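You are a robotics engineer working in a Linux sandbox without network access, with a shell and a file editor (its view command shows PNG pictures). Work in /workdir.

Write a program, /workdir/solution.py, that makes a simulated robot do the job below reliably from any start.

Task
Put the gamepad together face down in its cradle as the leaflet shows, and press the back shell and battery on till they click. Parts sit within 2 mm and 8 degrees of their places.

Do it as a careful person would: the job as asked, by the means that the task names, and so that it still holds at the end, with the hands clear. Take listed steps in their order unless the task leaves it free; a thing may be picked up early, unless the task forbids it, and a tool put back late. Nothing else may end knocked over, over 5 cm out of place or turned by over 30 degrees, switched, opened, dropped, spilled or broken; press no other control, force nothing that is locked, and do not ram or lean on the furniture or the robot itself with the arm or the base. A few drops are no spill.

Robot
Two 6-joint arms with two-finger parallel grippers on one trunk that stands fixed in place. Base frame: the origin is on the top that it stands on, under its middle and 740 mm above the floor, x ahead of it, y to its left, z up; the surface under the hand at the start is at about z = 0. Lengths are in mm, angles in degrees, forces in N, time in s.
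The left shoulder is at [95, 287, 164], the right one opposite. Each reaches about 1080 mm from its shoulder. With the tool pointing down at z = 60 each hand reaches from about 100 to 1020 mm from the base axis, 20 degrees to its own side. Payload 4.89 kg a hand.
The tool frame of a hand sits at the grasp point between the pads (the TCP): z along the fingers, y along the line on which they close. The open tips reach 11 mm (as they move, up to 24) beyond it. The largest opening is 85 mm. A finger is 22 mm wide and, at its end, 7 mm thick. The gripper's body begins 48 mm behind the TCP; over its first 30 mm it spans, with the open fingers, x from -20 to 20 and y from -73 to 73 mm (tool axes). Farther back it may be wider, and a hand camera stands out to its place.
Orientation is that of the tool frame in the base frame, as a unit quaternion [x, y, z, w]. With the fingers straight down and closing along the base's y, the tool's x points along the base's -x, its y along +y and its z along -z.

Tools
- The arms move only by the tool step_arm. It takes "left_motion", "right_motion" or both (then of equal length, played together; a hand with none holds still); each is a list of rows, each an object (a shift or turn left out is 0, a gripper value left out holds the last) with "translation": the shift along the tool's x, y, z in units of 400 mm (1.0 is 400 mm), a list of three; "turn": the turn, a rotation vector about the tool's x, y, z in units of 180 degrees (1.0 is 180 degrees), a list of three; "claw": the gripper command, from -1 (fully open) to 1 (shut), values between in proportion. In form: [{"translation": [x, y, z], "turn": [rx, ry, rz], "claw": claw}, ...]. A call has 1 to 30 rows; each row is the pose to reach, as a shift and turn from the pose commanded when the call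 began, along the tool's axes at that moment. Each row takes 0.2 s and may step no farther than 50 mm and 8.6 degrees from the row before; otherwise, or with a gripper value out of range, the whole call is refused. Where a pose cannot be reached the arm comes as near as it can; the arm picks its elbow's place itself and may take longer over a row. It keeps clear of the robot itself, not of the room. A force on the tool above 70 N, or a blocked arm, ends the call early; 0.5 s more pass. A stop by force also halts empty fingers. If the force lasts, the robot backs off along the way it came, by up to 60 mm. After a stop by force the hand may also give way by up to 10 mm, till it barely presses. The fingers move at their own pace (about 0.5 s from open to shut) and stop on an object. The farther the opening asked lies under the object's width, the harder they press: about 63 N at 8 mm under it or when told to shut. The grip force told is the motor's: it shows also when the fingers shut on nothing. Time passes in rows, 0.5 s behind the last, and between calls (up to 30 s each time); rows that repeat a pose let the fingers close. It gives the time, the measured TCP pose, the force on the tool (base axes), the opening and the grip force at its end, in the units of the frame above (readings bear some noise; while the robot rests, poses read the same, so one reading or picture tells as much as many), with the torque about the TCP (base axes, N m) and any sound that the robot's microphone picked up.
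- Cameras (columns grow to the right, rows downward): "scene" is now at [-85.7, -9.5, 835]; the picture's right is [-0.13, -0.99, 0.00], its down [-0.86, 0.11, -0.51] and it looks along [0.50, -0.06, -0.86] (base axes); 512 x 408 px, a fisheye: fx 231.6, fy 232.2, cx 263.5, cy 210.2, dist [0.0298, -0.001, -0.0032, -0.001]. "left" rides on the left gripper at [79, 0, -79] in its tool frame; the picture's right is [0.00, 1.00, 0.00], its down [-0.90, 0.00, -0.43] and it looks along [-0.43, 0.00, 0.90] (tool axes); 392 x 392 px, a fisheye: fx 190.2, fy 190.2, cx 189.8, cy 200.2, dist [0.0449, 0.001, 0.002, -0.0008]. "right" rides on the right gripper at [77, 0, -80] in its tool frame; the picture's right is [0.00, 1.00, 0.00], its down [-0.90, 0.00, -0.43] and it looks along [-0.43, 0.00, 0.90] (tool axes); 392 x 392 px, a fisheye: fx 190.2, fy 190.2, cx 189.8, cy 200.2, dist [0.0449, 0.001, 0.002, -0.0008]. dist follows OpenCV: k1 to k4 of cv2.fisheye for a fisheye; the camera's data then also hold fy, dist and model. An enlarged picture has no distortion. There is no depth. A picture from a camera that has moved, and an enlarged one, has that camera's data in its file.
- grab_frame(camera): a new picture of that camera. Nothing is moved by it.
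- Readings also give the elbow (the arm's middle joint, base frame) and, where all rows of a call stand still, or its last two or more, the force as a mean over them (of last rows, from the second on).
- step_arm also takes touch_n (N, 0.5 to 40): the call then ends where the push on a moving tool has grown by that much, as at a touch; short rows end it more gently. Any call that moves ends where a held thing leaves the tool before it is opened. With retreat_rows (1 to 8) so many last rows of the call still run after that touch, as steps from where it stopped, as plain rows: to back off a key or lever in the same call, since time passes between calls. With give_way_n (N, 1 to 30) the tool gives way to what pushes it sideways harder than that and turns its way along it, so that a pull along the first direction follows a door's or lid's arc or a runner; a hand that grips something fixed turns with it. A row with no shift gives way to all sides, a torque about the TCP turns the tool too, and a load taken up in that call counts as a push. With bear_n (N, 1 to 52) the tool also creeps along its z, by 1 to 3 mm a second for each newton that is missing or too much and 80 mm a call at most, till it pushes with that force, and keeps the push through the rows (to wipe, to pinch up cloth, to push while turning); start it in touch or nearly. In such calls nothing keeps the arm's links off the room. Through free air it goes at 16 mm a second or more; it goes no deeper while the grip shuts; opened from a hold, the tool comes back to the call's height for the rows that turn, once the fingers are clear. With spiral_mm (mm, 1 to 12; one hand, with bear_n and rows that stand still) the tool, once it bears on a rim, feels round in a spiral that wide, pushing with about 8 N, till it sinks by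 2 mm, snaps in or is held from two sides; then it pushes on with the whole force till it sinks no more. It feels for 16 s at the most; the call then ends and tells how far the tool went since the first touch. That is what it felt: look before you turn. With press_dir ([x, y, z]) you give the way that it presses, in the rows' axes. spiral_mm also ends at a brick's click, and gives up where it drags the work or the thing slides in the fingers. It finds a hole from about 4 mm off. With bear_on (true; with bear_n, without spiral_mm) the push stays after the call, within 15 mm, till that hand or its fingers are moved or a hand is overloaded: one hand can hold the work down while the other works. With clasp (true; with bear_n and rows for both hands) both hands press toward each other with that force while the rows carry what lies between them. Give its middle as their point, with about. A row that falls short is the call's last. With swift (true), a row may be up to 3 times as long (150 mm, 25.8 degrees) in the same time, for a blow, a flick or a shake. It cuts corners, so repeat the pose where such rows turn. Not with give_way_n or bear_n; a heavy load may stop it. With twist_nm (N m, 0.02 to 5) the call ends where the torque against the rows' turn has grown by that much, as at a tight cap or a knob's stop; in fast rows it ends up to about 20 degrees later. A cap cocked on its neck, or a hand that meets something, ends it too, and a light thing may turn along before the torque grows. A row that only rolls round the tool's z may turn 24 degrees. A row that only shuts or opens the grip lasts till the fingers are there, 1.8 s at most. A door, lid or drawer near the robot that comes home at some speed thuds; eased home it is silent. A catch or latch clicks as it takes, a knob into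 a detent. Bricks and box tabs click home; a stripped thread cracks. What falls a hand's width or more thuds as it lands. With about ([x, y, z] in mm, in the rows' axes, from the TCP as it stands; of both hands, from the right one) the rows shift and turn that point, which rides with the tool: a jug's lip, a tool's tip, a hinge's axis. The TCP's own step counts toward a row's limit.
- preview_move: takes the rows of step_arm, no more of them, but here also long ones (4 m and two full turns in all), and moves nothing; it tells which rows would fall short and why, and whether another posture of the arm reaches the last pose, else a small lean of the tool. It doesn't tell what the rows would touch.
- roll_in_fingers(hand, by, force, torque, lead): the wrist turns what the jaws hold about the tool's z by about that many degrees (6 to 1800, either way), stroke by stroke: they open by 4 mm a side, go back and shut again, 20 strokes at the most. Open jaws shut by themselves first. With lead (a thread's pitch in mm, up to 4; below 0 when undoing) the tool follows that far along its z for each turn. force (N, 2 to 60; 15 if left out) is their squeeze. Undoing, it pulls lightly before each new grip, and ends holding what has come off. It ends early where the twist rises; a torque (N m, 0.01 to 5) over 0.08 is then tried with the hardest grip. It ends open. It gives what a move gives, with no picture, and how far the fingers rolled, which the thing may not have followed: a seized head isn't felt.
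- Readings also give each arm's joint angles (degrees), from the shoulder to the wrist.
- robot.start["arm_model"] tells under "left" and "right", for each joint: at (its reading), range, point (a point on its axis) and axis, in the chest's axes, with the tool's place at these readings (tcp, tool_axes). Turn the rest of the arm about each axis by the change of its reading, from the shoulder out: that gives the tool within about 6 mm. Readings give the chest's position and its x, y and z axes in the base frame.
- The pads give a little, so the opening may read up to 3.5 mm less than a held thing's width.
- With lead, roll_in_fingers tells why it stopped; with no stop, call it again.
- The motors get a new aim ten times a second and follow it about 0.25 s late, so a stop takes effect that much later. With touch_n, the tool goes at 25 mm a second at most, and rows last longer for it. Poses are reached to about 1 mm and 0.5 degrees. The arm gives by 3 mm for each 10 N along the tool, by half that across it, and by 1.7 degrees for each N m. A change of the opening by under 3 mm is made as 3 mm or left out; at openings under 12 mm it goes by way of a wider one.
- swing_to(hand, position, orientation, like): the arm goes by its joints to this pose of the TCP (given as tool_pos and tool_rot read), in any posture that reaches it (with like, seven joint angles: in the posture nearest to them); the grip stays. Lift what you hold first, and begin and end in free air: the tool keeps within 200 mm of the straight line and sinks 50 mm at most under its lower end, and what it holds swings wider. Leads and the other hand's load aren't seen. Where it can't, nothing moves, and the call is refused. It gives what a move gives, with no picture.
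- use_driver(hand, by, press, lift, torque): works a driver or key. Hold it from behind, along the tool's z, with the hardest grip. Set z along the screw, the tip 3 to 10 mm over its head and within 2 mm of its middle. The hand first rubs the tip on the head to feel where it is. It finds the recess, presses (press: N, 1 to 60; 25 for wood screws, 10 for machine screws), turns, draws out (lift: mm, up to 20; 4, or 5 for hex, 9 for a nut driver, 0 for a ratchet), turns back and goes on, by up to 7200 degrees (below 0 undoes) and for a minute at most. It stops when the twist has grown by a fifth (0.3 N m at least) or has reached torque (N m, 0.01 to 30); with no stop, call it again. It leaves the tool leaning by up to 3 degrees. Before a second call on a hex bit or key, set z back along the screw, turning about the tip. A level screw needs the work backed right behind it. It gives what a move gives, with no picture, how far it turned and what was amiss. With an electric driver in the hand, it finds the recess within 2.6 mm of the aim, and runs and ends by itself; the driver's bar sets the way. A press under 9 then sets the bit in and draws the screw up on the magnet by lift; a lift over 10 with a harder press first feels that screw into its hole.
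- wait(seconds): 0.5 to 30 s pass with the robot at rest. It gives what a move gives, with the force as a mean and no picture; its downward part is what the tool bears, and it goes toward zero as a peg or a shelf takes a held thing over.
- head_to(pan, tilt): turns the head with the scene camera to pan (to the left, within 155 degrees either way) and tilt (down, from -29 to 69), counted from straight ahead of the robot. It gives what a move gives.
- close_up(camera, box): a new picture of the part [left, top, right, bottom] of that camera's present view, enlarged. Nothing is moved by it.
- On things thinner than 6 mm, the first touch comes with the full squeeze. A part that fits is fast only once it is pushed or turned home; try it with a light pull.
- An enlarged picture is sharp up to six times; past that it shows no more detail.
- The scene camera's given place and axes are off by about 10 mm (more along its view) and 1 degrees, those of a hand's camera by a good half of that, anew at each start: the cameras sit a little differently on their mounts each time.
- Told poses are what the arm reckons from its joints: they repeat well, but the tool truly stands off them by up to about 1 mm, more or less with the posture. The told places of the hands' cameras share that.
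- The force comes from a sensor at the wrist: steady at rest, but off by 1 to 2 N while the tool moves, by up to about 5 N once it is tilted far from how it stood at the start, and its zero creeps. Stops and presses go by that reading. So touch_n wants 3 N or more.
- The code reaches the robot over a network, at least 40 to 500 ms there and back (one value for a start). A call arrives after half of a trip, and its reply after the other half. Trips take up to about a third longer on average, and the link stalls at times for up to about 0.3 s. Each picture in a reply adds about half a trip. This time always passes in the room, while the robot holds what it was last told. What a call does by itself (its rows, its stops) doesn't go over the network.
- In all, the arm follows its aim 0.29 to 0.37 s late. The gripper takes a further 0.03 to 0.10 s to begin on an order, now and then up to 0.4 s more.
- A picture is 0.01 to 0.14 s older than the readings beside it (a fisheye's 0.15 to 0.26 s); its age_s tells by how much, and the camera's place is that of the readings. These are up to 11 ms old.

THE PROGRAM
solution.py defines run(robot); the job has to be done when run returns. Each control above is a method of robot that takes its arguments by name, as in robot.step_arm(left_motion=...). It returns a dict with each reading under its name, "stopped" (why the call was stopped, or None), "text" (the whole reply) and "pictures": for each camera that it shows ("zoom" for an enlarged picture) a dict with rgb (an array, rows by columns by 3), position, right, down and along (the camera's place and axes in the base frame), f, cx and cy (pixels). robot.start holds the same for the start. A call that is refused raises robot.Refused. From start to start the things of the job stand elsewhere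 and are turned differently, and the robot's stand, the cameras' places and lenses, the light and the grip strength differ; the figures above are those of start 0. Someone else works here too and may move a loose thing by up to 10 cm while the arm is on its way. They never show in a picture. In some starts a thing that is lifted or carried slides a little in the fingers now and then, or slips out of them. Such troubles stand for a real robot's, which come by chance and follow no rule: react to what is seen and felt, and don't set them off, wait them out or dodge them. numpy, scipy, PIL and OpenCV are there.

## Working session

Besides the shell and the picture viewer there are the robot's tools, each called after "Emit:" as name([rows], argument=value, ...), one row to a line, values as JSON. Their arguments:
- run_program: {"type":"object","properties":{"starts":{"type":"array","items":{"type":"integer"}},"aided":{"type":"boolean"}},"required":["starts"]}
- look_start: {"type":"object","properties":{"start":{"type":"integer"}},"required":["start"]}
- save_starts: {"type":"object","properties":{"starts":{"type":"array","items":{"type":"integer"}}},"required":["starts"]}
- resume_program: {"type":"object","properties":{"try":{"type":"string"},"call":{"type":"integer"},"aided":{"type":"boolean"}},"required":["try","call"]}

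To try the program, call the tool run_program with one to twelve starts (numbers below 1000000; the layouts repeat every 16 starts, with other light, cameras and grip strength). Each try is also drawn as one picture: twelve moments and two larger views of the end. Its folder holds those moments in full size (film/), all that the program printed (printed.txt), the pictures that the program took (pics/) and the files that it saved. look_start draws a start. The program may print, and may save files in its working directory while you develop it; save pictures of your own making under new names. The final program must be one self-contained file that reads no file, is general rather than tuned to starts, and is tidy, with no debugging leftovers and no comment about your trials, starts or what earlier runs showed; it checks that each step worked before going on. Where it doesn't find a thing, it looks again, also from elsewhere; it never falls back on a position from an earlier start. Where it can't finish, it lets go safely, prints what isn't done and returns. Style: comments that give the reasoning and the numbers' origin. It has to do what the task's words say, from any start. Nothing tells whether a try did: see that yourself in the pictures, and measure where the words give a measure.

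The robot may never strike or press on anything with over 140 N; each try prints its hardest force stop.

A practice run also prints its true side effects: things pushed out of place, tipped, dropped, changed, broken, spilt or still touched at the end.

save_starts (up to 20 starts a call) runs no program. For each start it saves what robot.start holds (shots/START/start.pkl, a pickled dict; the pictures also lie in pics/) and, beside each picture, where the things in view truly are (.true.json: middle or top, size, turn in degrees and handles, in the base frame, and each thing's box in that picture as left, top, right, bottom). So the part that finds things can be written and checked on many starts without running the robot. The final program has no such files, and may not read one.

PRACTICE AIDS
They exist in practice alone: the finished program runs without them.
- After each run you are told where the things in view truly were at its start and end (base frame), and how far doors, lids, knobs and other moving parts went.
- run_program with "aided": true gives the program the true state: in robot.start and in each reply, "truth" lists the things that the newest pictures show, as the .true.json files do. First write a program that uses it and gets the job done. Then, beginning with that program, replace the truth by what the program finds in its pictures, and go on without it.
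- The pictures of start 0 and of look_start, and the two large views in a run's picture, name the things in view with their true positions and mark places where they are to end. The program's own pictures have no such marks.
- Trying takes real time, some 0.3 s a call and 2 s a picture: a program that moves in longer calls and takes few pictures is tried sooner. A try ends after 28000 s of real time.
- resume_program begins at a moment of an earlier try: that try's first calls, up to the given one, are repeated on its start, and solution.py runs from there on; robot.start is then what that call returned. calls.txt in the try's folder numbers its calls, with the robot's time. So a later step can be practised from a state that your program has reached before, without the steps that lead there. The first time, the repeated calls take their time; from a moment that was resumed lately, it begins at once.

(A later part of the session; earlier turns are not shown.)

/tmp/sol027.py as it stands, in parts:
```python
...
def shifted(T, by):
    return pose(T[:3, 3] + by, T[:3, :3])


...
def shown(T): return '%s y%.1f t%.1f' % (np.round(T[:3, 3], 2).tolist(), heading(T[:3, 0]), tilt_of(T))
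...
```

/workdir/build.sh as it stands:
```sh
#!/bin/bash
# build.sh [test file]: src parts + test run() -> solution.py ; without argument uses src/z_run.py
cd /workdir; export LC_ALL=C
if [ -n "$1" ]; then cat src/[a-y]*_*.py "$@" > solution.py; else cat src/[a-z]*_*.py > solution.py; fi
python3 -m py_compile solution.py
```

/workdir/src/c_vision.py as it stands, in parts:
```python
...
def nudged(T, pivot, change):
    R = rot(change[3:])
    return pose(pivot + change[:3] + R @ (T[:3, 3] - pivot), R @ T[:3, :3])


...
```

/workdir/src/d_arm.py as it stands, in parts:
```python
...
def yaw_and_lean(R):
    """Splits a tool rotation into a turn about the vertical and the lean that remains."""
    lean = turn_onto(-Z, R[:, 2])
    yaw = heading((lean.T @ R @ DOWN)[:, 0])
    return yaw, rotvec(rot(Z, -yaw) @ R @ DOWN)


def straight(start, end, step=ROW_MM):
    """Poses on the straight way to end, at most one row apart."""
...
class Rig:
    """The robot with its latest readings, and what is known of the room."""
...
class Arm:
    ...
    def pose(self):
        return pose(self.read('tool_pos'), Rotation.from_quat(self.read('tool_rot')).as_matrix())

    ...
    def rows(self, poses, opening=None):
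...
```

View /workdir/runs/036_start4/film.png

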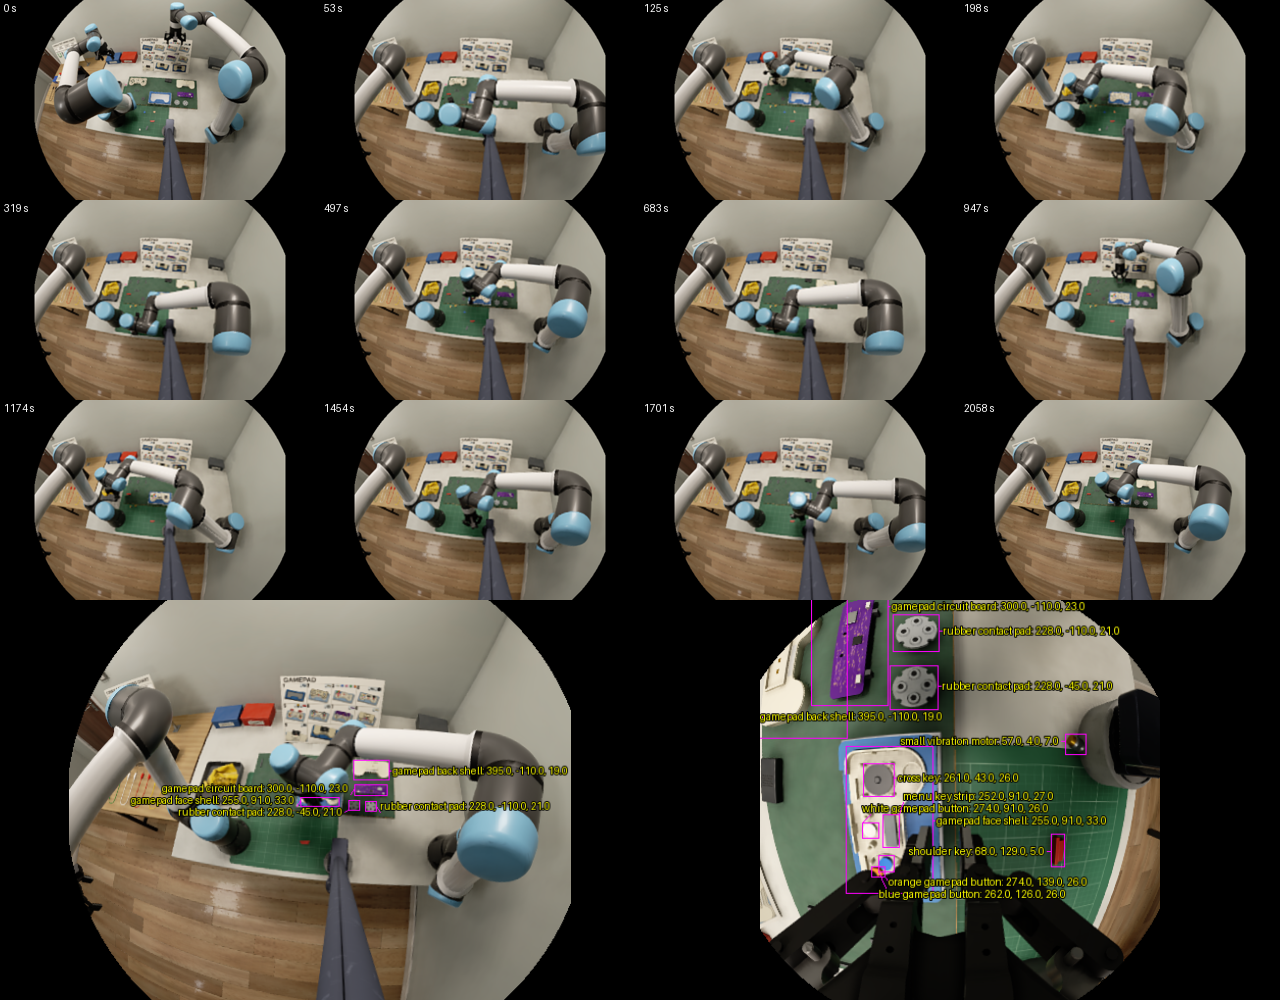

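```bash
cd /workdir && cat > t_x.py <<'E'


def run(robot):
    np.set_printoptions(suppress=True, precision=2)
    g = robot.grab_frame(camera='right')['pictures']['right']; robot.start['pictures'] = {'left': g, 'right': g}
    rig = Rig(robot); arm = rig.right
    print(shown(arm.pose), yaw_and_lean(arm.pose[:3,:3]), arm.joints, arm.opening, robot.start['right_elbow'])
    for name, d in (('null', 0*Z), ('up', 40*Z), ('up120', 120*Z), ('x', 40*X), ('-x', -40*X), ('y', 40*Y), ('-y', -40*Y), ('-y200', -200*Y)):
        r = robot.preview_move(right_motion=arm.rows(straight(arm.aim, shifted(arm.aim, d))))
        print(name, r['text'][:330])
    for t in (30, -30):
        r = robot.preview_move(right_motion=arm.rows(straight(arm.aim, nudged(arm.aim, arm.aim[:3,3], np.r_[0,0,0,0,0,t]))))
        print(t, r['text'][:330])
E
./build.sh t_x.py
```

```text
(no output)
```

Emit:
resume_program(try="036_start3", call=716)

```text
start 3: the program ran to its end; ended at 1118 s after 11 calls; force stops 0; side effects: none; picture: runs/037_start3/film.png
truly, at the start (base frame, mm): gamepad face shell middle [390.0, 295.0, 26.0], turned -90.0 degrees; cross key middle [128.0, 259.0, 6.0], turned 19.0 degrees; orange gamepad button middle [225.0, 357.0, 16.0], turned 26.0 degrees; green gamepad button middle [106.0, 98.0, 6.0], turned -147.0 degrees; pink gamepad button middle [254.0, 311.0, 16.0], turned -140.0 degrees; blue gamepad button middle [81.0, 296.0, 6.0], turned -139.0 degrees; white gamepad button middle [265.0, 204.0, 16.0], turned -40.0 degrees; menu key strip middle [228.0, 406.0, 5.0], turned 117.0 degrees; shoulder key middle [318.0, 206.0, 15.0], turned 177.0 degrees; shoulder key middle [12.0, 283.0, 5.0], turned -20.0 degrees; small vibration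 motor middle [166.0, 150.0, 9.0], turned -78.0 degrees; small vibration motor middle [215.0, 301.0, 19.0], turned 50.0 degrees; rubber contact pad middle [228.0, -45.0, 21.0], turned -90.0 degrees; rubber contact pad middle [228.0, -110.0, 21.0], turned -90.0 degrees; gamepad circuit board middle [300.0, -110.0, 23.0], turned -90.0 degrees; gamepad back shell middle [421.0, -74.0, 19.0], turned 96.0 degrees
truly, at the end (base frame, mm): gamepad face shell middle [255.0, 90.0, 33.0], turned -90.0 degrees; cross key middle [128.0, 259.0, 6.0], turned 19.0 degrees; orange gamepad button middle [274.0, 139.0, 26.0], turned -171.0 degrees; green gamepad button middle [261.0, 151.0, 26.0], turned -31.0 degrees; pink gamepad button middle [249.0, 138.0, 26.0], turned -169.0 degrees; white gamepad button middle [274.0, 91.0, 26.0], turned 108.0 degrees; menu key strip middle [224.0, 409.0, 6.0], turned 143.0 degrees; shoulder key middle [318.0, 206.0, 15.0], turned 177.0 degrees; shoulder key middle [12.0, 283.0, 5.0], turned -20.0 degrees; small vibration motor middle [166.0, 150.0, 9.0], turned -78.0 degrees; small vibration motor middle [215.0, 301.0, 19.0], turned 50.0 degrees; rubber contact pad middle [228.0, -45.0, 21.0], turned -90.0 degrees; gamepad circuit board middle [300.0, -110.0, 23.0], turned -90.0 degrees; gamepad back shell middle [421.0, -74.0, 19.0], turned 96.0 degrees; clip-on battery middle [436.0, 172.0, 17.0], turned 43.0 degrees; duster middle [299.0, 535.0, 23.0], its own corners [[287.0, 623.0, 25.0], [280.0, 537.0, 5.0], [260.0, 479.0, 10.0], [378.0, 536.0, 6.0]], 19% lying open
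[227.8, 409.7, 65.9] y134.8 t179.8 (np.float64(-45.178007763454595), array([ 0.21,  0.09, -0.  ])) [ 69.5  56.4  47.1 103.7  90.  114.7] 45.4 [178.0, -86.0, 399.0]
null every row is in reach
up right hand would fall short: row 1 (row 1: the arm would meet the other arm; short by 40.0 mm and 0.0 degrees; no clear posture reaches the last pose from here; it does with the tool turned by [11.0, 11.0, 0.0] degrees about the base axes)
up120 right hand would fall short: row 1, 2, 3 (row 1: the arm would meet the other arm; short by 40.0 mm and 0.0 degrees; another posture of the arm reaches the last pose)
x every row is in reach
-x right hand would fall short: row 1 (row 1: the arm would meet the other arm; short by 40.0 mm and 0.0 degrees; no clear posture reaches the last pose from here)
y right hand would fall short: row 1 (row 1: the arm would meet the other arm; short by 40.0 mm and 0.0 degrees; no clear posture reaches the last pose from here; it does with the tool turned by [21.0, 21.0, 0.0] degrees about the base axes)
-y every row is in reach
-y200 every row is in reach
30 right hand would fall short: row 2, 3, 4 (row 2: the arm would meet the other arm; short by 0.0 mm and 10.0 degrees; no clear posture reaches the last pose from here; it does with the tool turned by [4.0, 14.0, 0.0] degrees about the base axes)
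-30 every row is in reach
```

```bash
cd /workdir && ./build.sh && for f in runs/0[23]*/log.txt; do n=$(grep -c "STOP.*left the tool" $f); l=$(grep -c "closed" $f); echo "$f lifts $l slips $n"; done | grep -v "lifts 0"; for s in 3 4 12; do echo == $s; grep -B1 -A3 "STOP.*left the tool" runs/036_start$s/log.txt | cut -c1-230 | grep -v TROUBLE | sed 's/(right hand): the held thing left the tool; the commanded pose is now the measured one//'; done
```

```text
runs/027_start0/log.txt lifts 15 slips 0
runs/027_start10/log.txt lifts 20 slips 0
runs/027_start13/log.txt lifts 17 slips 0
runs/027_start7/log.txt lifts 11 slips 0
runs/027_start8/log.txt lifts 12 slips 0
runs/027_start9/log.txt lifts 19 slips 0
runs/031_start0/log.txt lifts 19 slips 6
runs/031_start9/log.txt lifts 19 slips 3
runs/032_start0/log.txt lifts 13 slips 0
runs/032_start1/log.txt lifts 19 slips 2
runs/032_start2/log.txt lifts 11 slips 0
runs/032_start7/log.txt lifts 22 slips 3
runs/032_start8/log.txt lifts 18 slips 0
runs/032_start9/log.txt lifts 18 slips 0
runs/034_start9/log.txt lifts 3 slips 0
runs/036_start11/log.txt lifts 17 slips 0
runs/036_start12/log.txt lifts 9 slips 2
runs/036_start3/log.txt lifts 10 slips 3
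runs/036_start4/log.txt lifts 19 slips 3
runs/036_start5/log.txt lifts 24 slips 1
== 3
[ 235] closed 13.4 18.5 [ 0.5 -0.2  0.4]
[ 237] STOP stopped in row 7  [105.7, 97.9, 75.2] y0.5 t179.9
[ 250] examine green button [106.  98.   6.] -> [98.91, 88.93, 13.71] y-168.9 t179.0 support 0.31 inside 0.84 score 0.64
[ 250]   share 0.75 sunk 0.00
--
[ 325] closed 13.4 17.8 [1.6 0.1 1.1]
[ 336] STOP stopped in row 7  [229.7, 255.1, 100.0] y-169.2 t154.8
[ 347] examine green button [244. 258.  17.] -> [236.63, 259.15, 16.55] y-151.1 t80.9 support 0.42 inside 0.72 score 0.71
[ 347]   share 0.77 sunk 0.00
--
[ 361] closed 14.1 16.7 [1.1 0.8 0.7]
[ 368] STOP stopped in row 13  [219.5, 252.9, 99.9] y-62.2 t161.3
[ 378] examine green button [222. 248.  17.] -> [219.64, 249.44, 10.3] y0.6 t0.4 support 0.44 inside 0.82 score 0.77
[ 378]   share 0.84 sunk 0.00
== 4
[ 367] closed 13.7 17.3 [-0.1  0.7  0.4]
[ 372] STOP stopped in row 17  [125.0, 177.8, 99.9] y-114.2 t179.4
[ 380] examine white button [125. 178.   6.] -> [120.5, 180.72, 12.56] y178.4 t179.5 support 0.46 inside 0.56 score 0.69
[ 380]   share 0.77 sunk 0.00
--
[ 857] closed 31.9 10.8 [-0.3  0.   0.5]
[ 862] STOP stopped in row 9  [199.7, 119.6, 100.1] y-161.0 t163.7
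[ 886] examine menu strip [195. 118.  15.] -> [201.9, 107.86, 3.56] y7.3 t44.8 support 0.36 inside 0.16 score 0.41
[ 886]   share 0.64 sunk 1.00
--
[1390] closed 14.8 19.7 [-0.1  1.2  1.2]
[1396] STOP stopped in row 7  [225.9, 75.2, 99.5] y-37.8 t179.8
[1414] examine motor [226.  75.  31.] -> [233.55, 67.84, 29.55] y11.3 t16.9 support 0.13 inside 0.16 score 0.09
[1414]   share 0.17 sunk 0.00
== 12
[ 278] closed 13.5 16.8 [ 0.4 -0.1 -0.2]
[ 281] STOP stopped in row 4  [268.0, 115.3, 100.4] y90.3 t179.6
[ 293] examine white button [268. 115.  16.] -> [279.86, 108.44, 9.0] y12.0 t0.0 support 0.00 inside 0.00 score 0.00
[ 293]   share 0.00 sunk 0.00
--
[ 614] closed 13.5 17.6 [-0.2  0.  -0.4]
[ 625] STOP stopped in row 4  [248.7, 38.1, 82.5] y89.8 t179.7
[ 642] examine pink button [249.  38.  24.] -> [256.8, 40.95, 37.86] y19.8 t128.7 support 0.42 inside 0.97 score 0.81
[ 642]   share 0.71 sunk 0.00
```

```bash
cd /workdir && awk '/===== contact pad/{p=1} /===== circuit/{p=0} p' runs/036_start11/log.txt | cut -c1-190 | grep -v "share 0.[0-9]* sunk" | head -90
```

```text
[ 937] ===== contact pad t 857.4
[ 949] examine contact pad [ 227. -260.   19.] -> [228.3, -259.16, 18.84] y90.0 t0.3 support 0.65 inside 0.88 score 0.94
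[ 956] chose cost 6.1 w 42 lean 0/0 yaw -90/-0 refused 2 [-3.  0. 20.]
[ 960] again [ 0.08 -0.44  0.44] turn 0.3 tilt 0.1 support 0.76 share 0.88 in 0.91
[ 962] down [ 0.45  0.03 -2.92] 0.26 [0.5 0.  0.7] None
[ 962] TROUBLE the fingers met something beside the contact pad
[ 972] examine contact pad [ 228. -259.   21.] -> [228.37, -259.65, 18.65] y90.1 t0.2 support 0.58 inside 0.90 score 0.82
[ 978] chose cost 6.0 w 42 lean 0/0 yaw 90/-0 refused 1 [-3.  -0.  19.3]
[ 985] again [-0.15  0.33  0.68] turn 0.3 tilt 0.1 support 0.71 share 0.86 in 0.92
[ 987] down [-0.36 -0.11 -7.98] 0.34 [ 0.2 -0.1  1. ] None
[ 987] TROUBLE the fingers met something beside the contact pad
[ 999] examine contact pad [ 228. -260.   21.] -> [227.99, -259.17, 18.62] y0.1 t0.4 support 0.59 inside 0.92 score 0.81
[1004] chose cost 5.9 w 42 lean 0/0 yaw 0/-0 refused 0 [-3.  -0.  19.3]
[1011] again [0.43 0.03 0.55] turn 0.4 tilt 0.1 support 0.72 share 0.87 in 0.89
[1013] down [-0.11 -0.36 -7.35] 0.12 [0.2 0.2 0.7] None
[1013] TROUBLE the fingers met something beside the contact pad
[1022] examine contact pad [ 228. -259.   21.] -> [228.11, -259.19, 18.72] y90.0 t0.3 support 0.66 inside 0.88 score 0.96
[1026] chose cost 6.1 w 42 lean 0/0 yaw -180/-0 refused 0 [-3.   0.  19.3]
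[1032] again [ 0.4  -0.33  0.65] turn 0.4 tilt 0.1 support 0.76 share 0.89 in 0.90
[1035] down [ 0.33 -0.33 -3.33] 0.46 [0.4 0.4 1.1] None
[1035] TROUBLE the fingers met something beside the contact pad
[1044] examine contact pad [ 228. -259.   21.] -> [227.96, -259.21, 18.55] y90.1 t0.3 support 0.68 inside 0.92 score 0.89
[1050] chose cost 6.4 w 42 lean 0/0 yaw 20/20 refused 1 [-0.  -0.  19.3]
[1056] again [ 0.16 -0.06  0.74] turn 0.3 tilt 0.0 support 0.73 share 0.88 in 0.90
[1059] down [-0.23 -0.21 -5.82] 0.30 [0.1 0.  0.8] None
[1059] TROUBLE the fingers met something beside the contact pad
[1068] examine contact pad [ 228. -259.   21.] -> [228.32, -259.12, 19.14] y90.1 t0.0 support 0.70 inside 0.89 score 1.00
[1082] chose cost 7.2 w 42 lean 0/0 yaw 160/-20 refused 6 [ 6.   0.  19.3]
[1089] again [ 0.07 -0.61  0.31] turn 0.2 tilt 0.2 support 0.74 share 0.88 in 0.90
[1091] down [ 0.13 -0.05 -8.97] 0.21 [ 0.2 -0.3  0.7] None
[1091] TROUBLE the fingers met something beside the contact pad
[1100] examine contact pad [ 228. -259.   21.] -> [227.88, -259.25, 18.58] y90.1 t0.3 support 0.67 inside 0.92 score 0.88
[1110] chose cost 6.5 w 42 lean 0/0 yaw -20/160 refused 2 [-0.  -0.  19.3]
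[1118] again [ 0.51 -0.24  0.68] turn 0.3 tilt 0.0 support 0.73 share 0.89 in 0.87
[1120] down [-0.5  -0.17 -5.94] 0.11 [0.  0.  1.2] None
[1120] TROUBLE the fingers met something beside the contact pad
[1131] examine contact pad [ 228. -259.   21.] -> [228.47, -259.57, 18.67] y90.1 t0.4 support 0.52 inside 0.91 score 0.76
[1141] chose cost 6.5 w 42 lean 0/0 yaw 70/160 refused 1 [ 0.  -0.  19.3]
[1147] again [-0.27  0.1   0.71] turn 0.5 tilt 0.1 support 0.71 share 0.86 in 0.91
[1150] down [ 0.16  0.12 -5.73] 0.14 [0.5 0.4 1. ] None
[1150] TROUBLE the fingers met something beside the contact pad
[1160] examine contact pad [ 228. -260.   21.] -> [227.89, -259.16, 18.73] y90.0 t0.3 support 0.69 inside 0.91 score 0.95
[1170] chose cost 7.3 w 42 lean 16/16 yaw 100/-170 refused 4 [ 0.2 -0.  19.3]
[1173] again [-0.06 -0.18  0.27] turn 0.4 tilt 0.2 support 0.76 share 0.87 in 0.95
[1176] down [-0.    0.31 -0.23] 0.30 [-0.3 -0.3  0.4] None
[1180] closed 40.0 5.7 [-0.5 -0.6  1.5]
[1191] held [-0.13  0.16  0.05] [-0.1  0.1 -0.4] support 0.44 share 0.56
[1191] gamepad [-0.24 -0.16 -0.19] [ 0.54  0.8  13.  ] 0.00 support 0.67 0.40
[1197] begin [ 0.01 -0.06  0.23] [-0.45  0.99  0.37] [0.  0.2 1.7]
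[1199] lower to 5.1: [ 0.21 -0.36  5.55] [ 0.  -0.1 -0.2] None
[1205] gamepad [-0.17 -0.26 -0.33] [ 0.58  0.82 13.03] -0.01 support 0.67 0.41
[1205] CHECK contact pad [ 0.28 -0.25  0.28] [0.  0.1 0.3] support 0.70 share 0.88 raised 0.70
[1205] ===== contact pad t 1160.2
[1212] examine contact pad [ 227. -194.   19.] -> [227.77, -194.41, 18.66] y0.0 t0.4 support 0.67 inside 0.94 score 0.82
[1216] chose cost 5.9 w 42 lean 0/0 yaw -180/-180 refused 0 [ 3.   0.  19.3]
[1219] again [0.28 0.12 0.71] turn 0.4 tilt 0.1 support 0.75 share 0.87 in 0.91
[1221] down [ 0.27 -0.23 -0.34] 0.08 [0.1 0.3 1. ] None
[1225] closed 39.2 3.5 [-0.1 -0.1  1.2]
[1234] held [-0.4   0.38  0.05] [ 0.1 -0.1 -0.1] support 0.53 share 0.67
[1235] gamepad [-0.18 -0.    0.05] [ 0.52  0.47 12.99] -0.02 support 0.55 0.43
[1241] begin [ 0.12  0.03 -0.61] [ 0.23 -0.97  0.1 ] [0.1 0.1 1.1]
[1243] lower to 6.1: [0.22 0.13 6.52] [-0.1  0.  -0.3] None
[1248] gamepad [-0.3   0.16 -0.03] [ 0.5   0.37 13.06] -0.12 support 0.52 0.50
[1248] CHECK contact pad [0.25 0.09 0.01] [-0.   0.2  0.3] support 0.66 share 0.87 raised 0.67
[1251] gamepad [0.01 0.14 0.01] [ 0.14  0.68 12.92] -0.08 support 0.55 0.50
[1252] CHECK white button [-0.06 -0.05 -0.16] [ 0.4 -0.   0. ] support 0.43 share 0.73 raised 0.42
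[1252] CHECK menu strip [-0.1   0.16  0.88] [-0.3  0.1 -0.2] support 0.63 share 0.78 raised 0.62
[1252] CHECK motor [-0.02  0.15 -0.09] [ 0.4 -0.2  0.3] support 0.55 share 0.72 raised 0.58
[1252] CHECK motor [0.09 0.02 0.15] [ 0.6 -0.5 -0.3] support 0.52 share 0.67 raised 0.56
[1252] CHECK shoulder key [-0.11  0.56  0.26] [-0.7  0.4  0.1] support 0.58 share 0.75 raised 0.59
[1253] CHECK shoulder key [ 0.04 -0.01 -0.27] [-0.8  0.4  0.1] support 0.61 share 0.77 raised 0.62
[1253] CHECK contact pad [ 0.11 -0.17  0.22] [-0.  -0.2  0.3] support 0.62 share 0.80 raised 0.62
[1253] CHECK contact pad [0.12 0.24 0.32] [ 0.  -0.1  0.3] support 0.58 share 0.76 raised 0.58
[1253] STRAYS []
```

```bash
cd /workdir && grep -B9 -A2 "TROUBLE" runs/036_start5/log.txt | cut -c1-170 | grep -v "share 0.[0-9]* sunk" | head -120
```

```text
[ 153] begin [-0.01 -0.1  -0.36] [-0.13 -0.66  0.09] [0.3 0.1 0. ]
[ 157] lower to -1.0: [-0.04  0.07  0.5 ] [0.  0.  0.2] stopped in row 14 (right hand): the force on the tool change
[ 163] CHECK face shell [ 0.09 -0.08  0.45] [-0.  -0.1  0.1] support 0.53 share 0.70 raised 0.53
[ 163] ===== green button t 152.3
[ 179] examine green button [ 37. 122.   6.] -> [37.65, 122.66, -0.45] y11.9 t0.7 support 0.36 inside 0.86 score 0.69
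[ 223] chose cost 6.9 w 14 lean 0/0 yaw -120/0 refused 17 [ 0.   0.  28.3]
[ 230] again [-0.26 -0.96 -0.36] turn 0.5 tilt 0.0 support 0.53 share 0.92 in 1.00
[ 231] down [  0.1   -0.04 -14.37] 0.23 [0.4 0.2 0.8] None
[ 231] TROUBLE the fingers met something beside the green button
[ 250] examine green button [ 38. 123.   6.] -> [28.41, 137.72, 6.32] y-93.4 t75.6 support 0.17 inside 0.01 score 0.17
--
[ 403] begin [0.1  0.15 0.24] [ 0.06 -0.01 -0.  ] [0.5 0.1 0.6]
[ 409] lower to 1.3: [0.2  0.15 1.84] [-0.1  0.3  0.3] stopped in row 14 (right hand): the force on the tool change
[ 425] gamepad [ 0.12 -0.54 -0.26] [ 0.86  0.32 13.  ] -0.02 support 0.60 0.49
[ 425] CHECK white button [ 0.3  -0.03  0.02] [-0.   0.3  0. ] support 0.63 share 0.94 raised 0.64
[ 425] ===== orange button t 411.2
[ 438] examine orange button [236. 299.   6.] -> [236.56, 292.6, 4.76] y94.4 t78.7 support 0.44 inside 0.85 score 0.77
[ 442] chose cost 23.3 w 14 lean 19/50 yaw -89/0 refused 1 [-6.   0.  24.1]
[ 449] again [-5.63 -0.36 -0.06] turn 0.1 tilt 78.6 support 0.00 share 0.00 in 0.46
[ 449] TROUBLE the orange button is no longer where it was seen
[ 462] examine orange button [236. 299.   6.] -> [236.64, 292.64, 4.74] y97.5 t78.9 support 0.45 inside 0.85 score 0.77
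[ 464] chose cost 23.4 w 14 lean 19/50 yaw -89/0 refused 0 [-6.   0.  24.1]
[ 471] again [-4.9  -0.7  -0.03] turn 0.0 tilt 78.9 support 0.00 share 0.00 in 0.44
[ 471] TROUBLE the orange button is no longer where it was seen
[ 487] examine orange button [237. 299.   6.] -> [237.0, 292.46, 5.25] y154.4 t78.8 support 0.35 inside 0.85 score 0.68
--
[ 986] ===== cross key t 961.4
[1014] examine cross key [140. -83.   6.] -> [139.77, -83.16, -0.07] y11.3 t0.4 support 0.40 inside 0.94 score 0.69
[1018] chose cost 4.9 w 29 lean 0/0 yaw -169/-90 refused 0 [-0.  -0.  23.2]
[1021] again [-0.21  0.02 -0.74] turn 0.0 tilt 0.0 support 0.51 share 0.84 in 0.95
[1024] down [-0.26  0.01 -0.12] 0.23 [0.3 0.1 0.1] None
[1025] closed 28.9 17.0 [-0.1  0.4  0.9]
[1029] held [-0.   -0.01  0.02] [ 0.1  0.1 -0.5] support 0.52 share 0.80
[1029] arms 40.5 [(40.5, 11.9), (42.0, 11.3), (39.0, 10.1), (43.5, 8.5), (37.5, 7.5), (-45.0, 6.9), (36.0, 5.7), (-43.5, 5.3)]
[1029] TROUBLE as the cross key is turned, the fingers would meet the pins round its seat
[1041] begin [0.1  0.   0.26] [0. 0. 0.] [0.4 0.  0.9]
[1045] lower to 0.0: [-0.1  -0.1   2.96] [ 0.  -0.1  0.1] stopped in row 10 (right hand): the force on the tool change
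--
[1354] CHECK motor [ 0.21 -0.01  0.57] [-0.2  0.3  0.2] support 0.63 share 0.86 raised 0.66
[1354] ===== shoulder key t 1298.9
[1369] examine shoulder key [118.  86.   5.] -> [117.85, 86.51, -0.21] y92.0 t0.2 support 0.56 inside 0.85 score 0.90
[1372] chose cost 3.8 w 36 lean 0/0 yaw 92/-0 refused 0 [-0.7 -0.  24.2]
[1376] again [-0.15  0.2  -0.6 ] turn 0.1 tilt 0.0 support 0.62 share 0.83 in 0.90
[1380] down [ 0.02 -0.17 -0.27] 0.31 [0.  0.  0.5] None
[1381] closed 35.9 17.5 [-0.1  0.1  0.6]
[1383] STOP stopped in row 7 (right hand): the held thing left the tool; the commanded pose is now the measured one [117.7, 85.6, 68.4] y-87.6 t179.7
[1383] TROUBLE stopped in row 7 (right hand): the held thing left the tool; the commanded pose is now the measured one
[1396] examine shoulder key [118.  86.   5.] -> [114.83, 79.82, -0.2] y94.9 t0.5 support 0.48 inside 0.87 score 0.83
--
[1573] CHECK contact pad [ 0.1   0.15 -0.06] [ 0.1  0.2 -0. ] support 0.67 share 0.85 raised 0.67
[1573] ===== contact pad t 1497.0
[1582] examine contact pad [ 228. -146.   19.] -> [228.0, -145.09, 18.61] y90.1 t0.5 support 0.62 inside 0.92 score 0.94
[1587] chose cost 5.8 w 42 lean 0/0 yaw -180/-0 refused 0 [-3.   0.  19.3]
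[1590] again [-0.05 -0.15  0.37] turn 0.3 tilt 0.2 support 0.74 share 0.87 in 0.90
[1593] down [ 0.15 -0.38 -0.14] 0.25 [ 0.3 -0.2  0.8] None
[1597] closed 37.2 9.6 [ 0.1 -0.4  1.1]
[1597] hold 37.2 9.6
[1597] TROUBLE the contact pad is not held as meant
[1618] examine contact pad [ 228. -145.   12.] -> [227.86, -145.32, 18.85] y0.2 t0.3 support 0.58 inside 0.92 score 0.90
--
[2410] lower to -1.0: [-0.49  0.01  9.51] [ 0.6 -0.7  1.7] stopped in row 7 (right hand): the force on the tool changed
[2420] begin [-0.13  0.04 -0.49] [ 0.28  0.5  -0.09] [-0.3  0.   0.3]
[2425] lower to -1.0: [-0.03 -0.06 10.61] [ 0.2 -0.3  0.8] stopped in row 3 (right hand): the force on the tool changed
[2433] begin [-0.05  0.12 -0.29] [ 0.52  0.58 -0.09] [-0.4 -0.5  0.4]
[2436] lower to -1.0: [-0.09 -0.02 10.71] [0.3 0.  0.4] stopped in row 4 (right hand): the force on the tool changed
[2443] begin [-0.21 -0.27 -0.03] [ 0.45 -0.96 -0.05] [-0.3 -0.3  0. ]
[2448] lower to -1.0: [-0.31 -0.37 10.27] [ 0.1 -0.3  1.2] stopped in row 7 (right hand): the force on the tool changed
[2456] held [ 0.36 -0.02  0.1 ] [0.7 4.7 0.2] support 0.46 share 0.58
[2456] gamepad [ 0.11  0.54 -0.42] [ 0.47  0.19 12.96] 0.29 support 0.64 0.57
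[2456] TROUBLE the battery does not go in
[2474] begin [ 0.06 -0.1   1.32] [-0.57  0.08  0.02] [ 0.3 -0.3  0.9]
[2477] lower to 0.0: [ 0.16  0.   10.22] [-0.1  0.   0.1] stopped in row 3 (right hand): the force on the tool changed
--
[3032] lower to -1.0: [0.1  0.12 3.23] [0.1 0.2 2.6] stopped in row 5 (right hand): the force on the tool changed
[3062] begin [ 0.07  0.15 -0.98] [-0.86  0.24 -0.16] [ 0.3 -0.1  0. ]
[3071] lower to -1.0: [0.27 0.47 3.16] [-0.1  0.   2.1] stopped in row 6 (right hand): the force on the tool changed
[3100] begin [-0.21  0.22 -0.79] [-0.45 -0.33 -0.16] [-0.4  0.2  0.6]
[3113] lower to -1.0: [-0.41  0.53  2.75] [ 0.5 -0.5  1.7] stopped in row 6 (right hand): the force on the tool changed
[3144] begin [-0.97 -0.46 -0.41] [ 0.44 -0.73 -0.31] [-1.1  0.2  0.1]
[3161] lower to -1.0: [-1.02 -0.4   3.13] [1.1 0.  2.5] stopped in row 7 (right hand): the force on the tool changed
[3178] held [-0.36 -0.14  0.13] [0.1 1.2 0. ] support 0.55 share 0.69
[3179] gamepad [ 0.52  0.58 -0.36] [ 0.77 -0.47 12.91] 0.16 support 0.63 0.63
[3179] TROUBLE the battery does not go in
[3189] begin [ 0.12 -0.04 -0.09] [-0.08 -0.41  0.  ] [ 0.2 -0.1  0.7]
[3195] lower to 0.0: [ 0.32 -0.24  5.21] [ 0.  -0.2  0.7] stopped in row 9 (right hand): the force on the tool changed
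```

```bash
cd /workdir && awk '/===== battery/{p=1} p' runs/036_start5/log.txt | cut -c1-150 | grep -v "share 0.[0-9]* sunk\|begin" | sed 's/stopped in row.*//' | awk 'NR<14 || !/lower to -1/ || NR%4==0' | head -80; awk '/===== orange/{p=1} /===== blue/{p=0} p' runs/036_start5/log.txt | cut -c1-150 | tail -32
```

```text
[1899] ===== battery t 1717.2
[1927] examine battery [374.  70.  17.] -> [373.81, 70.83, 8.85] y7.1 t3.1 support 0.37 inside 0.89 score 0.72
[1932] chose cost 1.5 w 32 lean 3/0 yaw 97/90 refused 0 [-0.   0.  22.9]
[1935] again [ 0.5  -1.2   1.29] turn 2.9 tilt 3.0 support 0.35 share 0.67 in 0.95
[1938] down [-0.45  0.01  0.22] 0.14 [0.4 0.1 1.2] None
[1944] closed 31.9 24.4 [0.1 0.  0.9]
[1954] held [-0.19  0.31  0.05] [1.2 0.1 0.2] support 0.56 share 0.76
[1954] gamepad [ 0.22  0.25 -0.5 ] [ 0.84  0.   12.92] 0.19 support 0.60 0.62
[1970] lower to -1.0: [0.16 0.   6.85] [0.1 0.2 1.1] 
[1983] lower to -1.0: [-0.05 -0.02  6.25] [-0.3 -0.1  0.9] 
[2000] lower to -1.0: [ 0.1  -0.12  3.25] [-0.5  0.4  1.9] 
[2047] lower to -1.0: [-0.54  0.06  4.14] [ 0.4  0.3 -1.3] 
[2098] lower to -1.0: [-0.1   0.37  3.64] [ 0.6 -0.1  2.5] 
[2116] held [-0.19  0.   -0.01] [ 0.3 -0.1 -0. ] support 0.58 share 0.76
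[2116] gamepad [ 0.2   0.45 -0.43] [ 0.86  0.12 12.95] 0.21 support 0.59 0.61
[2150] lower to -1.0: [0.15 0.03 8.16] [0.2 0.2 1.1] 
[2297] lower to -1.0: [-0.57  0.08  7.74] [1.  0.7 2.1] 
[2315] held [2.4  0.58 0.09] [0.1 2.8 0.3] support 0.53 share 0.67
[2315] gamepad [ 0.22  0.3  -0.57] [ 0.85  0.14 12.97] 0.24 support 0.58 0.61
[2356] lower to -1.0: [-0.03 -0.18 10.13] [ 0.  -0.1  1. ] 
[2410] lower to -1.0: [-0.49  0.01  9.51] [ 0.6 -0.7  1.7] 
[2456] held [ 0.36 -0.02  0.1 ] [0.7 4.7 0.2] support 0.46 share 0.58
[2456] gamepad [ 0.11  0.54 -0.42] [ 0.47  0.19 12.96] 0.29 support 0.64 0.57
[2456] TROUBLE the battery does not go in
[2477] lower to 0.0: [ 0.16  0.   10.22] [-0.1  0.   0.1] 
[2498] examine battery [365. -25.  24.] -> [365.43, -22.18, 9.32] y1.1 t2.8 support 0.38 inside 0.87 score 0.73
[2502] chose cost 1.5 w 32 lean 3/0 yaw 91/90 refused 0 [-0.  -0.  22.9]
[2505] again [ 0.3  -0.63  0.93] turn 5.7 tilt 4.4 support 0.37 share 0.61 in 0.95
[2508] down [-0.41  0.1  -0.25] 0.32 [ 0.6 -0.4  0.7] None
[2512] closed 31.9 24.3 [ 0.2 -0.3  1. ]
[2521] held [-0.19  0.31  0.08] [-0.  -0.5  0.5] support 0.53 share 0.68
[2522] gamepad [ 0.28  0.42 -0.44] [ 0.43  0.16 12.96] 0.35 support 0.59 0.61
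[2597] lower to -1.0: [-0.57 -0.12  3.65] [0.8 0.5 1.4] 
[2714] held [-0.05  0.01 -0.03] [-0.2 -1.2 -0.3] support 0.57 share 0.77
[2714] gamepad [ 0.45  0.3  -0.52] [ 0.61  0.24 12.97] 0.44 support 0.59 0.61
[2770] lower to -1.0: [-0.14  0.1   3.05] [-0.2 -0.3  2.7] 
[2888] held [0.06 0.16 0.01] [-0.1  0.  -0. ] support 0.57 share 0.76
[2888] gamepad [ 0.27  0.35 -0.43] [ 0.82  0.18 12.99] 0.27 support 0.60 0.61
[2944] lower to -1.0: [-0.14 -0.78  3.73] [-0.5 -0.5  1.2] 
[3113] lower to -1.0: [-0.41  0.53  2.75] [ 0.5 -0.5  1.7] 
[3178] held [-0.36 -0.14  0.13] [0.1 1.2 0. ] support 0.55 share 0.69
[3179] gamepad [ 0.52  0.58 -0.36] [ 0.77 -0.47 12.91] 0.16 support 0.63 0.63
[3179] TROUBLE the battery does not go in
[3195] lower to 0.0: [ 0.32 -0.24  5.21] [ 0.  -0.2  0.7] 
[3216] examine battery [365. -25.  19.] -> [365.66, -25.01, 8.09] y0.5 t2.3 support 0.39 inside 0.88 score 0.74
[3222] chose cost 1.5 w 32 lean 2/0 yaw 91/90 refused 0 [ 0.   0.  22.9]
[3225] again [ 0.14 -0.37  1.11] turn 0.1 tilt 0.0 support 0.34 share 0.66 in 0.95
[3227] down [-0.38 -0.11 -0.37] 0.26 [ 0.  -0.2  1. ] None
[3232] closed 31.9 24.7 [ 0.  -0.1  0.6]
[3241] held [-1.89 -0.16  1.41] [0.1 1.2 0.1] support 0.71 share 0.83
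[3241] gamepad [ 0.48  0.38 -0.42] [ 0.78 -0.38 12.95] 0.18 support 0.59 0.60
[3293] lower to -1.0: [0.11 0.52 0.43] [-0.2  0.3  3.6] None
[3300] gamepad [ 0.16  0.52 -0.47] [ 0.73 -0.34 12.99] 0.23 support 0.59 0.50
[3300] CHECK battery [0.34 0.43 1.02] [-1.5  0.  -0.1] support 0.75 share 0.86 raised 0.79
[3316] HEARD  snap
[3316] press 13.0 [-0.29 -0.11 -0.31] [-2.4 -1.9 11.5] None
[3329] END 2301.6
[ 438] examine orange button [236. 299.   6.] -> [236.56, 292.6, 4.76] y94.4 t78.7 support 0.44 inside 0.85 score 0.77
[ 438]   share 0.72 sunk 0.00
[ 442] chose cost 23.3 w 14 lean 19/50 yaw -89/0 refused 1 [-6.   0.  24.1]
[ 449] again [-5.63 -0.36 -0.06] turn 0.1 tilt 78.6 support 0.00 share 0.00 in 0.46
[ 449] TROUBLE the orange button is no longer where it was seen
[ 462] examine orange button [236. 299.   6.] -> [236.64, 292.64, 4.74] y97.5 t78.9 support 0.45 inside 0.85 score 0.77
[ 462]   share 0.74 sunk 0.00
[ 464] chose cost 23.4 w 14 lean 19/50 yaw -89/0 refused 0 [-6.   0.  24.1]
[ 471] again [-4.9  -0.7  -0.03] turn 0.0 tilt 78.9 support 0.00 share 0.00 in 0.44
[ 471] TROUBLE the orange button is no longer where it was seen
[ 487] examine orange button [237. 299.   6.] -> [237.0, 292.46, 5.25] y154.4 t78.8 support 0.35 inside 0.85 score 0.68
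[ 487]   share 0.61 sunk 0.00
[ 493] chose cost 24.0 w 14 lean 19/50 yaw -88/0 refused 1 [-3.5  0.  25.1]
[ 500] again [-0.33 -1.06 -0.53] turn 0.2 tilt 78.8 support 0.83 share 1.00 in 0.83
[ 503] down [-0.05  0.41  0.02] 0.30 [ 0.5 -0.3  0.3] None
[ 505] closed 14.1 17.3 [0.7 0.1 0.6]
[ 521] begin [ 0.1   0.   -0.09] [0. 0. 0.] [ 0.7 -2.9  1.6]
[ 527] lower to 0.0: [0.4  0.4  0.91] [-0.8  0.2  1. ] None
[ 549] examine orange button [365. -24.  16.] -> [367.7, -24.7, 9.22] y14.3 t0.3 support 0.61 inside 0.97 score 1.00
[ 549]   share 0.89 sunk 0.00
[ 555] chose cost 3.7 w 14 lean 0/0 yaw 30/-75 refused 0 [ 5.   0.  27.3]
[ 558] again [-0.02 -0.14 -0.03] turn 0.1 tilt 0.0 support 0.61 share 0.86 in 0.94
[ 561] down [-0.07  0.33 -0.37] 0.28 [0.3 0.2 0.7] None
[ 563] closed 14.1 16.8 [0.6 0.  0.9]
[ 572] held [0.19 0.06 0.07] [-0.3 -0.3 -0. ] support 0.65 share 0.92
[ 573] gamepad [ 0.28 -0.57  0.06] [ 0.76  0.45 13.  ] -0.05 support 0.54 0.50
[ 579] begin [0.38 0.01 0.13] [-0.32 -1.43 -0.42] [0.3 0.3 0.8]
[ 584] lower to 1.9: [0.27 0.09 6.25] [ 0.  -0.3 -0.3] stopped in row 9 (right hand): the force on the tool changed
[ 590] begin [-0.07 -0.01 -0.5 ] [-1.17  0.09  0.1 ] [0.3 0.3 0.7]
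[ 594] lower to 1.9: [-0.27 -0.31  2.19] [ 0.2 -0.2  0.3] None
[ 599] gamepad [ 0.36 -0.4  -0.16] [ 0.76  0.56 13.01] -0.02 support 0.57 0.48
[ 600] CHECK orange button [ 0.32 -0.01 -0.25] [0.4 0.4 0.2] support 0.67 share 0.92 raised 0.62
```

```bash
cd /workdir && for s in 032_start1 032_start7 031_start9; do echo == $s; grep -A2 "STOP.*left the tool" runs/$s/log.txt | cut -c1-230 | grep -v TROUBLE | sed 's/(right hand): the held thing left the tool; the commanded pose is now the measured one//'; done; awk '/===== white/{p=1} /===== orange/{p=0} p' runs/036_start12/log.txt | cut -c1-150 | head -30;  awk '/===== blue/{p=1} p' runs/036_start12/log.txt | cut -c1-150 | head -48
```

```text
== 032_start1
[1384] STOP stopped in row 6  [239.6, -220.8, 100.1] y-118.7 t179.7
[1400] examine contact pad [ 241. -218.   12.] -> [232.92, -234.38, 19.27] y-11.1 t0.2 support 0.62 inside 0.92 score 0.92
--
[1746] STOP stopped in row 6  [365.2, -35.0, 56.6] y-90.2 t179.8
[1751] END 1099.4
== 032_start7
[1006] STOP stopped in row 2  [231.2, -209.7, 40.4] y179.7 t179.6
[1006] closed 41.2 0.1 [-0.6 -0.7 -0.3]
[1006] hold 41.2 0.1
--
[1088] STOP stopped in row 7  [258.1, -57.6, 77.3] y-179.7 t179.7
[1098] examine contact pad [261. -58.  34.] -> [260.69, -59.18, 34.26] y5.9 t12.6 support 0.52 inside 0.97 score 0.61
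--
[1306] STOP stopped in row 7  [299.7, -227.9, 78.5] y-90.2 t179.8
[1315] examine circuit board [ 300. -210.   11.] -> [299.65, -210.55, 18.53] y-0.2 t0.1 support 0.57 inside 0.85 score 0.90
== 031_start9
[ 173] STOP stopped in row 2  [365.4, -69.2, 35.5] y-179.8 t179.8
[ 173] closed 39.6 0.1 [ 0.3  0.2 -0.1]
[ 173] hold 39.6 0.1
--
[ 301] STOP stopped in row 2  [363.9, -68.1, 36.3] y179.5 t180.0
[ 301] closed 36.8 0.2 [0.3 1.5 2.3]
[ 301] hold 36.8 0.2
--
[ 442] STOP stopped in row 2  [363.3, -66.7, 35.5] y179.7 t179.7
[ 442] closed 40.0 0.3 [-0.3  0.3 -0.5]
[ 442] hold 40.0 0.3
[ 184] ===== white button t 167.3
[ 210] examine white button [218. 138.  16.] -> [217.6, 138.09, 9.77] y13.6 t4.9 support 0.28 inside 0.06 score 0.30
[ 210]   share 0.46 sunk 0.00
[ 219] examine white button [183. 231.   7.] -> [188.49, 230.07, 5.58] y157.9 t80.6 support 0.58 inside 0.61 score 0.83
[ 219]   share 0.78 sunk 0.00
[ 225] chose cost 7.4 w 14 lean 51/30 yaw 179/0 refused 0 [-3.  -0.  26.5]
[ 229] again [ 0.29 -0.17 -0.37] turn 0.7 tilt 81.3 support 0.69 share 0.90 in 0.59
[ 232] down [ 0.04 -0.02 -0.29] 0.25 [ 2.7 -1.9 -1.1] None
[ 233] closed 13.5 17.3 [ 2.8 -1.9 -1.1]
[ 248] begin [-0.02 -0.05 -0.11] [-0.14 -0.36  0.08] [ 1.8 -1.3 -0.4]
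[ 251] lower to 0.0: [ 0.13 -0.05  0.72] [ 0.6  0.5 -0.3] stopped in row 12 (right hand): the force on the tool change
[ 264] examine white button [246. 215.  17.] -> [245.61, 214.65, 9.94] y2.4 t0.6 support 0.60 inside 0.80 score 0.92
[ 264]   share 0.91 sunk 0.00
[ 272] chose cost 6.6 w 14 lean 0/0 yaw -90/-90 refused 0 [ 0.   0.  28.3]
[ 274] again [-0.05 -0.19 -0.44] turn 0.6 tilt 0.0 support 0.73 share 0.93 in 0.91
[ 276] down [ 0.34 -0.36  0.03] 0.32 [ 0.2  0.  -0.1] None
[ 278] closed 13.5 16.8 [ 0.4 -0.1 -0.2]
[ 281] STOP stopped in row 4 (right hand): the held thing left the tool; the commanded pose is now the measured one [268.0, 115.3, 100.4] y90.3 t179.6
[ 281] TROUBLE stopped in row 4 (right hand): the held thing left the tool; the commanded pose is now the measured one
[ 293] examine white button [268. 115.  16.] -> [279.86, 108.44, 9.0] y12.0 t0.0 support 0.00 inside 0.00 score 0.00
[ 293]   share 0.00 sunk 0.00
[ 341] examine white button [253. 192.  16.] -> [252.72, 192.54, 10.22] y1.7 t0.4 support 0.59 inside 0.71 score 0.87
[ 342]   share 0.88 sunk 0.00
[ 353] chose cost 6.6 w 14 lean 0/0 yaw 120/-90 refused 0 [ 0.   0.  28.3]
[ 355] again [-0.3   0.01 -0.72] turn 0.4 tilt 0.0 support 0.74 share 0.94 in 0.78
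[ 358] down [-0.15  0.16  0.03] 0.31 [-0.4 -0.2  0.2] None
[ 359] closed 14.1 19.6 [-0.4 -0.1 -0.1]
[ 370] held [-0.3   0.22  0.05] [-0.3  0.1 -0. ] support 0.39 share 0.74
[ 370] gamepad [-0.27 -0.5  -0.14] [ 0.71  0.2  13.02] -0.07 support 0.64 0.52
[ 375] begin [0.09 0.04 0.2 ] [ 0.3   0.75 -0.  ] [0.  0.1 0. ]
[ 440] ===== blue button t 416.4
[ 455] examine blue button [175. -17.   6.] -> [175.29, -16.03, 0.41] y11.8 t0.4 support 0.47 inside 0.88 score 0.83
[ 455]   share 0.85 sunk 0.00
[ 461] chose cost 3.0 w 14 lean 0/0 yaw 165/180 refused 0 [ 7.5  0.  25.8]
[ 464] again [-0.46 -0.32 -0.91] turn 0.3 tilt 0.0 support 0.61 share 0.91 in 0.97
[ 466] down [-0.03  0.24  0.03] 0.24 [ 0.3 -0.2 -0.1] None
[ 467] closed 10.8 0.1 [-0.1 -0.4  0. ]
[ 467] hold 10.8 0.1
[ 467] TROUBLE the blue button is not held as meant
[ 481] examine blue button [175. -17.   6.] -> [189.62, -23.94, 4.89] y-153.1 t71.1 support 0.18 inside 0.00 score 0.18
[ 481]   share 0.31 sunk 0.00
[ 519] examine blue button [151. -72.   6.] -> [150.05, -71.95, 0.05] y-0.5 t0.0 support 0.51 inside 0.96 score 0.89
[ 519]   share 0.89 sunk 0.00
[ 527] chose cost 3.0 w 14 lean 0/0 yaw -135/180 refused 0 [ 7.5  0.  25.8]
[ 529] again [-0.34 -0.55 -0.55] turn 0.1 tilt 0.0 support 0.63 share 0.92 in 0.98
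[ 532] down [-0.22  0.61  0.43] 0.13 [-0.1 -0.7 -0.1] None
[ 533] closed 14.1 17.5 [-0.2 -0.4 -0.2]
[ 541] held [-0.32  0.06  0.02] [-0.2  0.2  0. ] support 0.60 share 0.89
[ 541] gamepad [-0.23  0.08  0.22] [ 0.9   0.18 12.89] -0.02 support 0.49 0.46
[ 546] begin [-0.07 -0.06  0.16] [-0.59 -1.07 -0.  ] [ 0.4 -0.6 -0.1]
[ 550] lower to 1.4: [ 0.23 -0.16  6.26] [-0.4  0.2 -0.6] stopped in row 9 (right hand): the force on the tool changed
[ 557] begin [-0.04 -0.03 -0.1 ] [-0.36 -0.03 -0.  ] [-0.5 -0.4 -0.5]
[ 562] lower to 1.4: [-0.14 -0.03  6.62] [-0.5 -0.2  0.4] stopped in row 6 (right hand): the force on the tool changed
[ 569] begin [ 0.04 -0.17 -0.16] [-1.39  0.54 -0.46] [ 0.1  0.2 -0.3]
[ 572] lower to 1.4: [ 0.04 -0.01  1.36] [ 0.3 -0.1  0.3] None
[ 577] gamepad [-0.41  0.14  0.42] [ 0.73  0.62 12.86] 0.03 support 0.52 0.44
[ 577] CHECK blue button [-0.11 -0.09 -0.59] [ 0.  -0.9  0.3] support 0.71 share 0.93 raised 0.71
[ 577] ===== pink button t 546.9
[ 598] examine pink button [106.  13.   6.] -> [105.48, 13.21, -0.47] y12.2 t0.1 support 0.46 inside 0.65 score 0.72
[ 599]   share 0.71 sunk 0.00
[ 608] chose cost 4.6 w 14 lean 0/0 yaw 60/-90 refused 0 [ 0.   0.  27.3]
[ 610] again [ 0.47  0.42 -0.03] turn 0.6 tilt 0.0 support 0.60 share 0.91 in 0.80
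[ 613] down [-0.3   0.23 -0.37] 0.18 [-0.1 -0.3 -0.4] None
[ 614] closed 13.5 17.6 [-0.2  0.  -0.4]
[ 625] STOP stopped in row 4 (right hand): the held thing left the tool; the commanded pose is now the measured one [248.7, 38.1, 82.5] y89.8 t179.7
[ 625] TROUBLE stopped in row 4 (right hand): the held thing left the tool; the commanded pose is now the measured one
[ 642] examine pink button [249.  38.  24.] -> [256.8, 40.95, 37.86] y19.8 t128.7 support 0.42 inside 0.97 score 0.81
[ 642]   share 0.71 sunk 0.00
[ 653] TROUBLE there is no way to grip the pink button
[ 676] examine pink button [252.  39.  34.] -> [245.49, 36.57, 31.15] y25.1 t51.5 support 0.24 inside 0.90 score 0.59
[ 676]   share 0.43 sunk 0.00
[ 681] TROUBLE there is no way to grip the pink button
[ 703] examine pink button [250.  38.  35.] -> [245.99, 36.81, 30.94] y29.4 t48.4 support 0.26 inside 0.90 score 0.61
[ 703]   share 0.40 sunk 0.00
[ 740] examine pink button [251.  40.  16.] -> [246.23, 37.74, 30.22] y34.2 t46.7 support 0.25 inside 0.88 score 0.58
[ 741]   share 0.43 sunk 0.00
[ 752] TROUBLE there is no way to grip the pink button
[ 775] examine pink button [251.  39.  35.] -> [256.36, 41.41, 38.22] y20.4 t128.7 support 0.47 inside 0.96 score 0.85
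```

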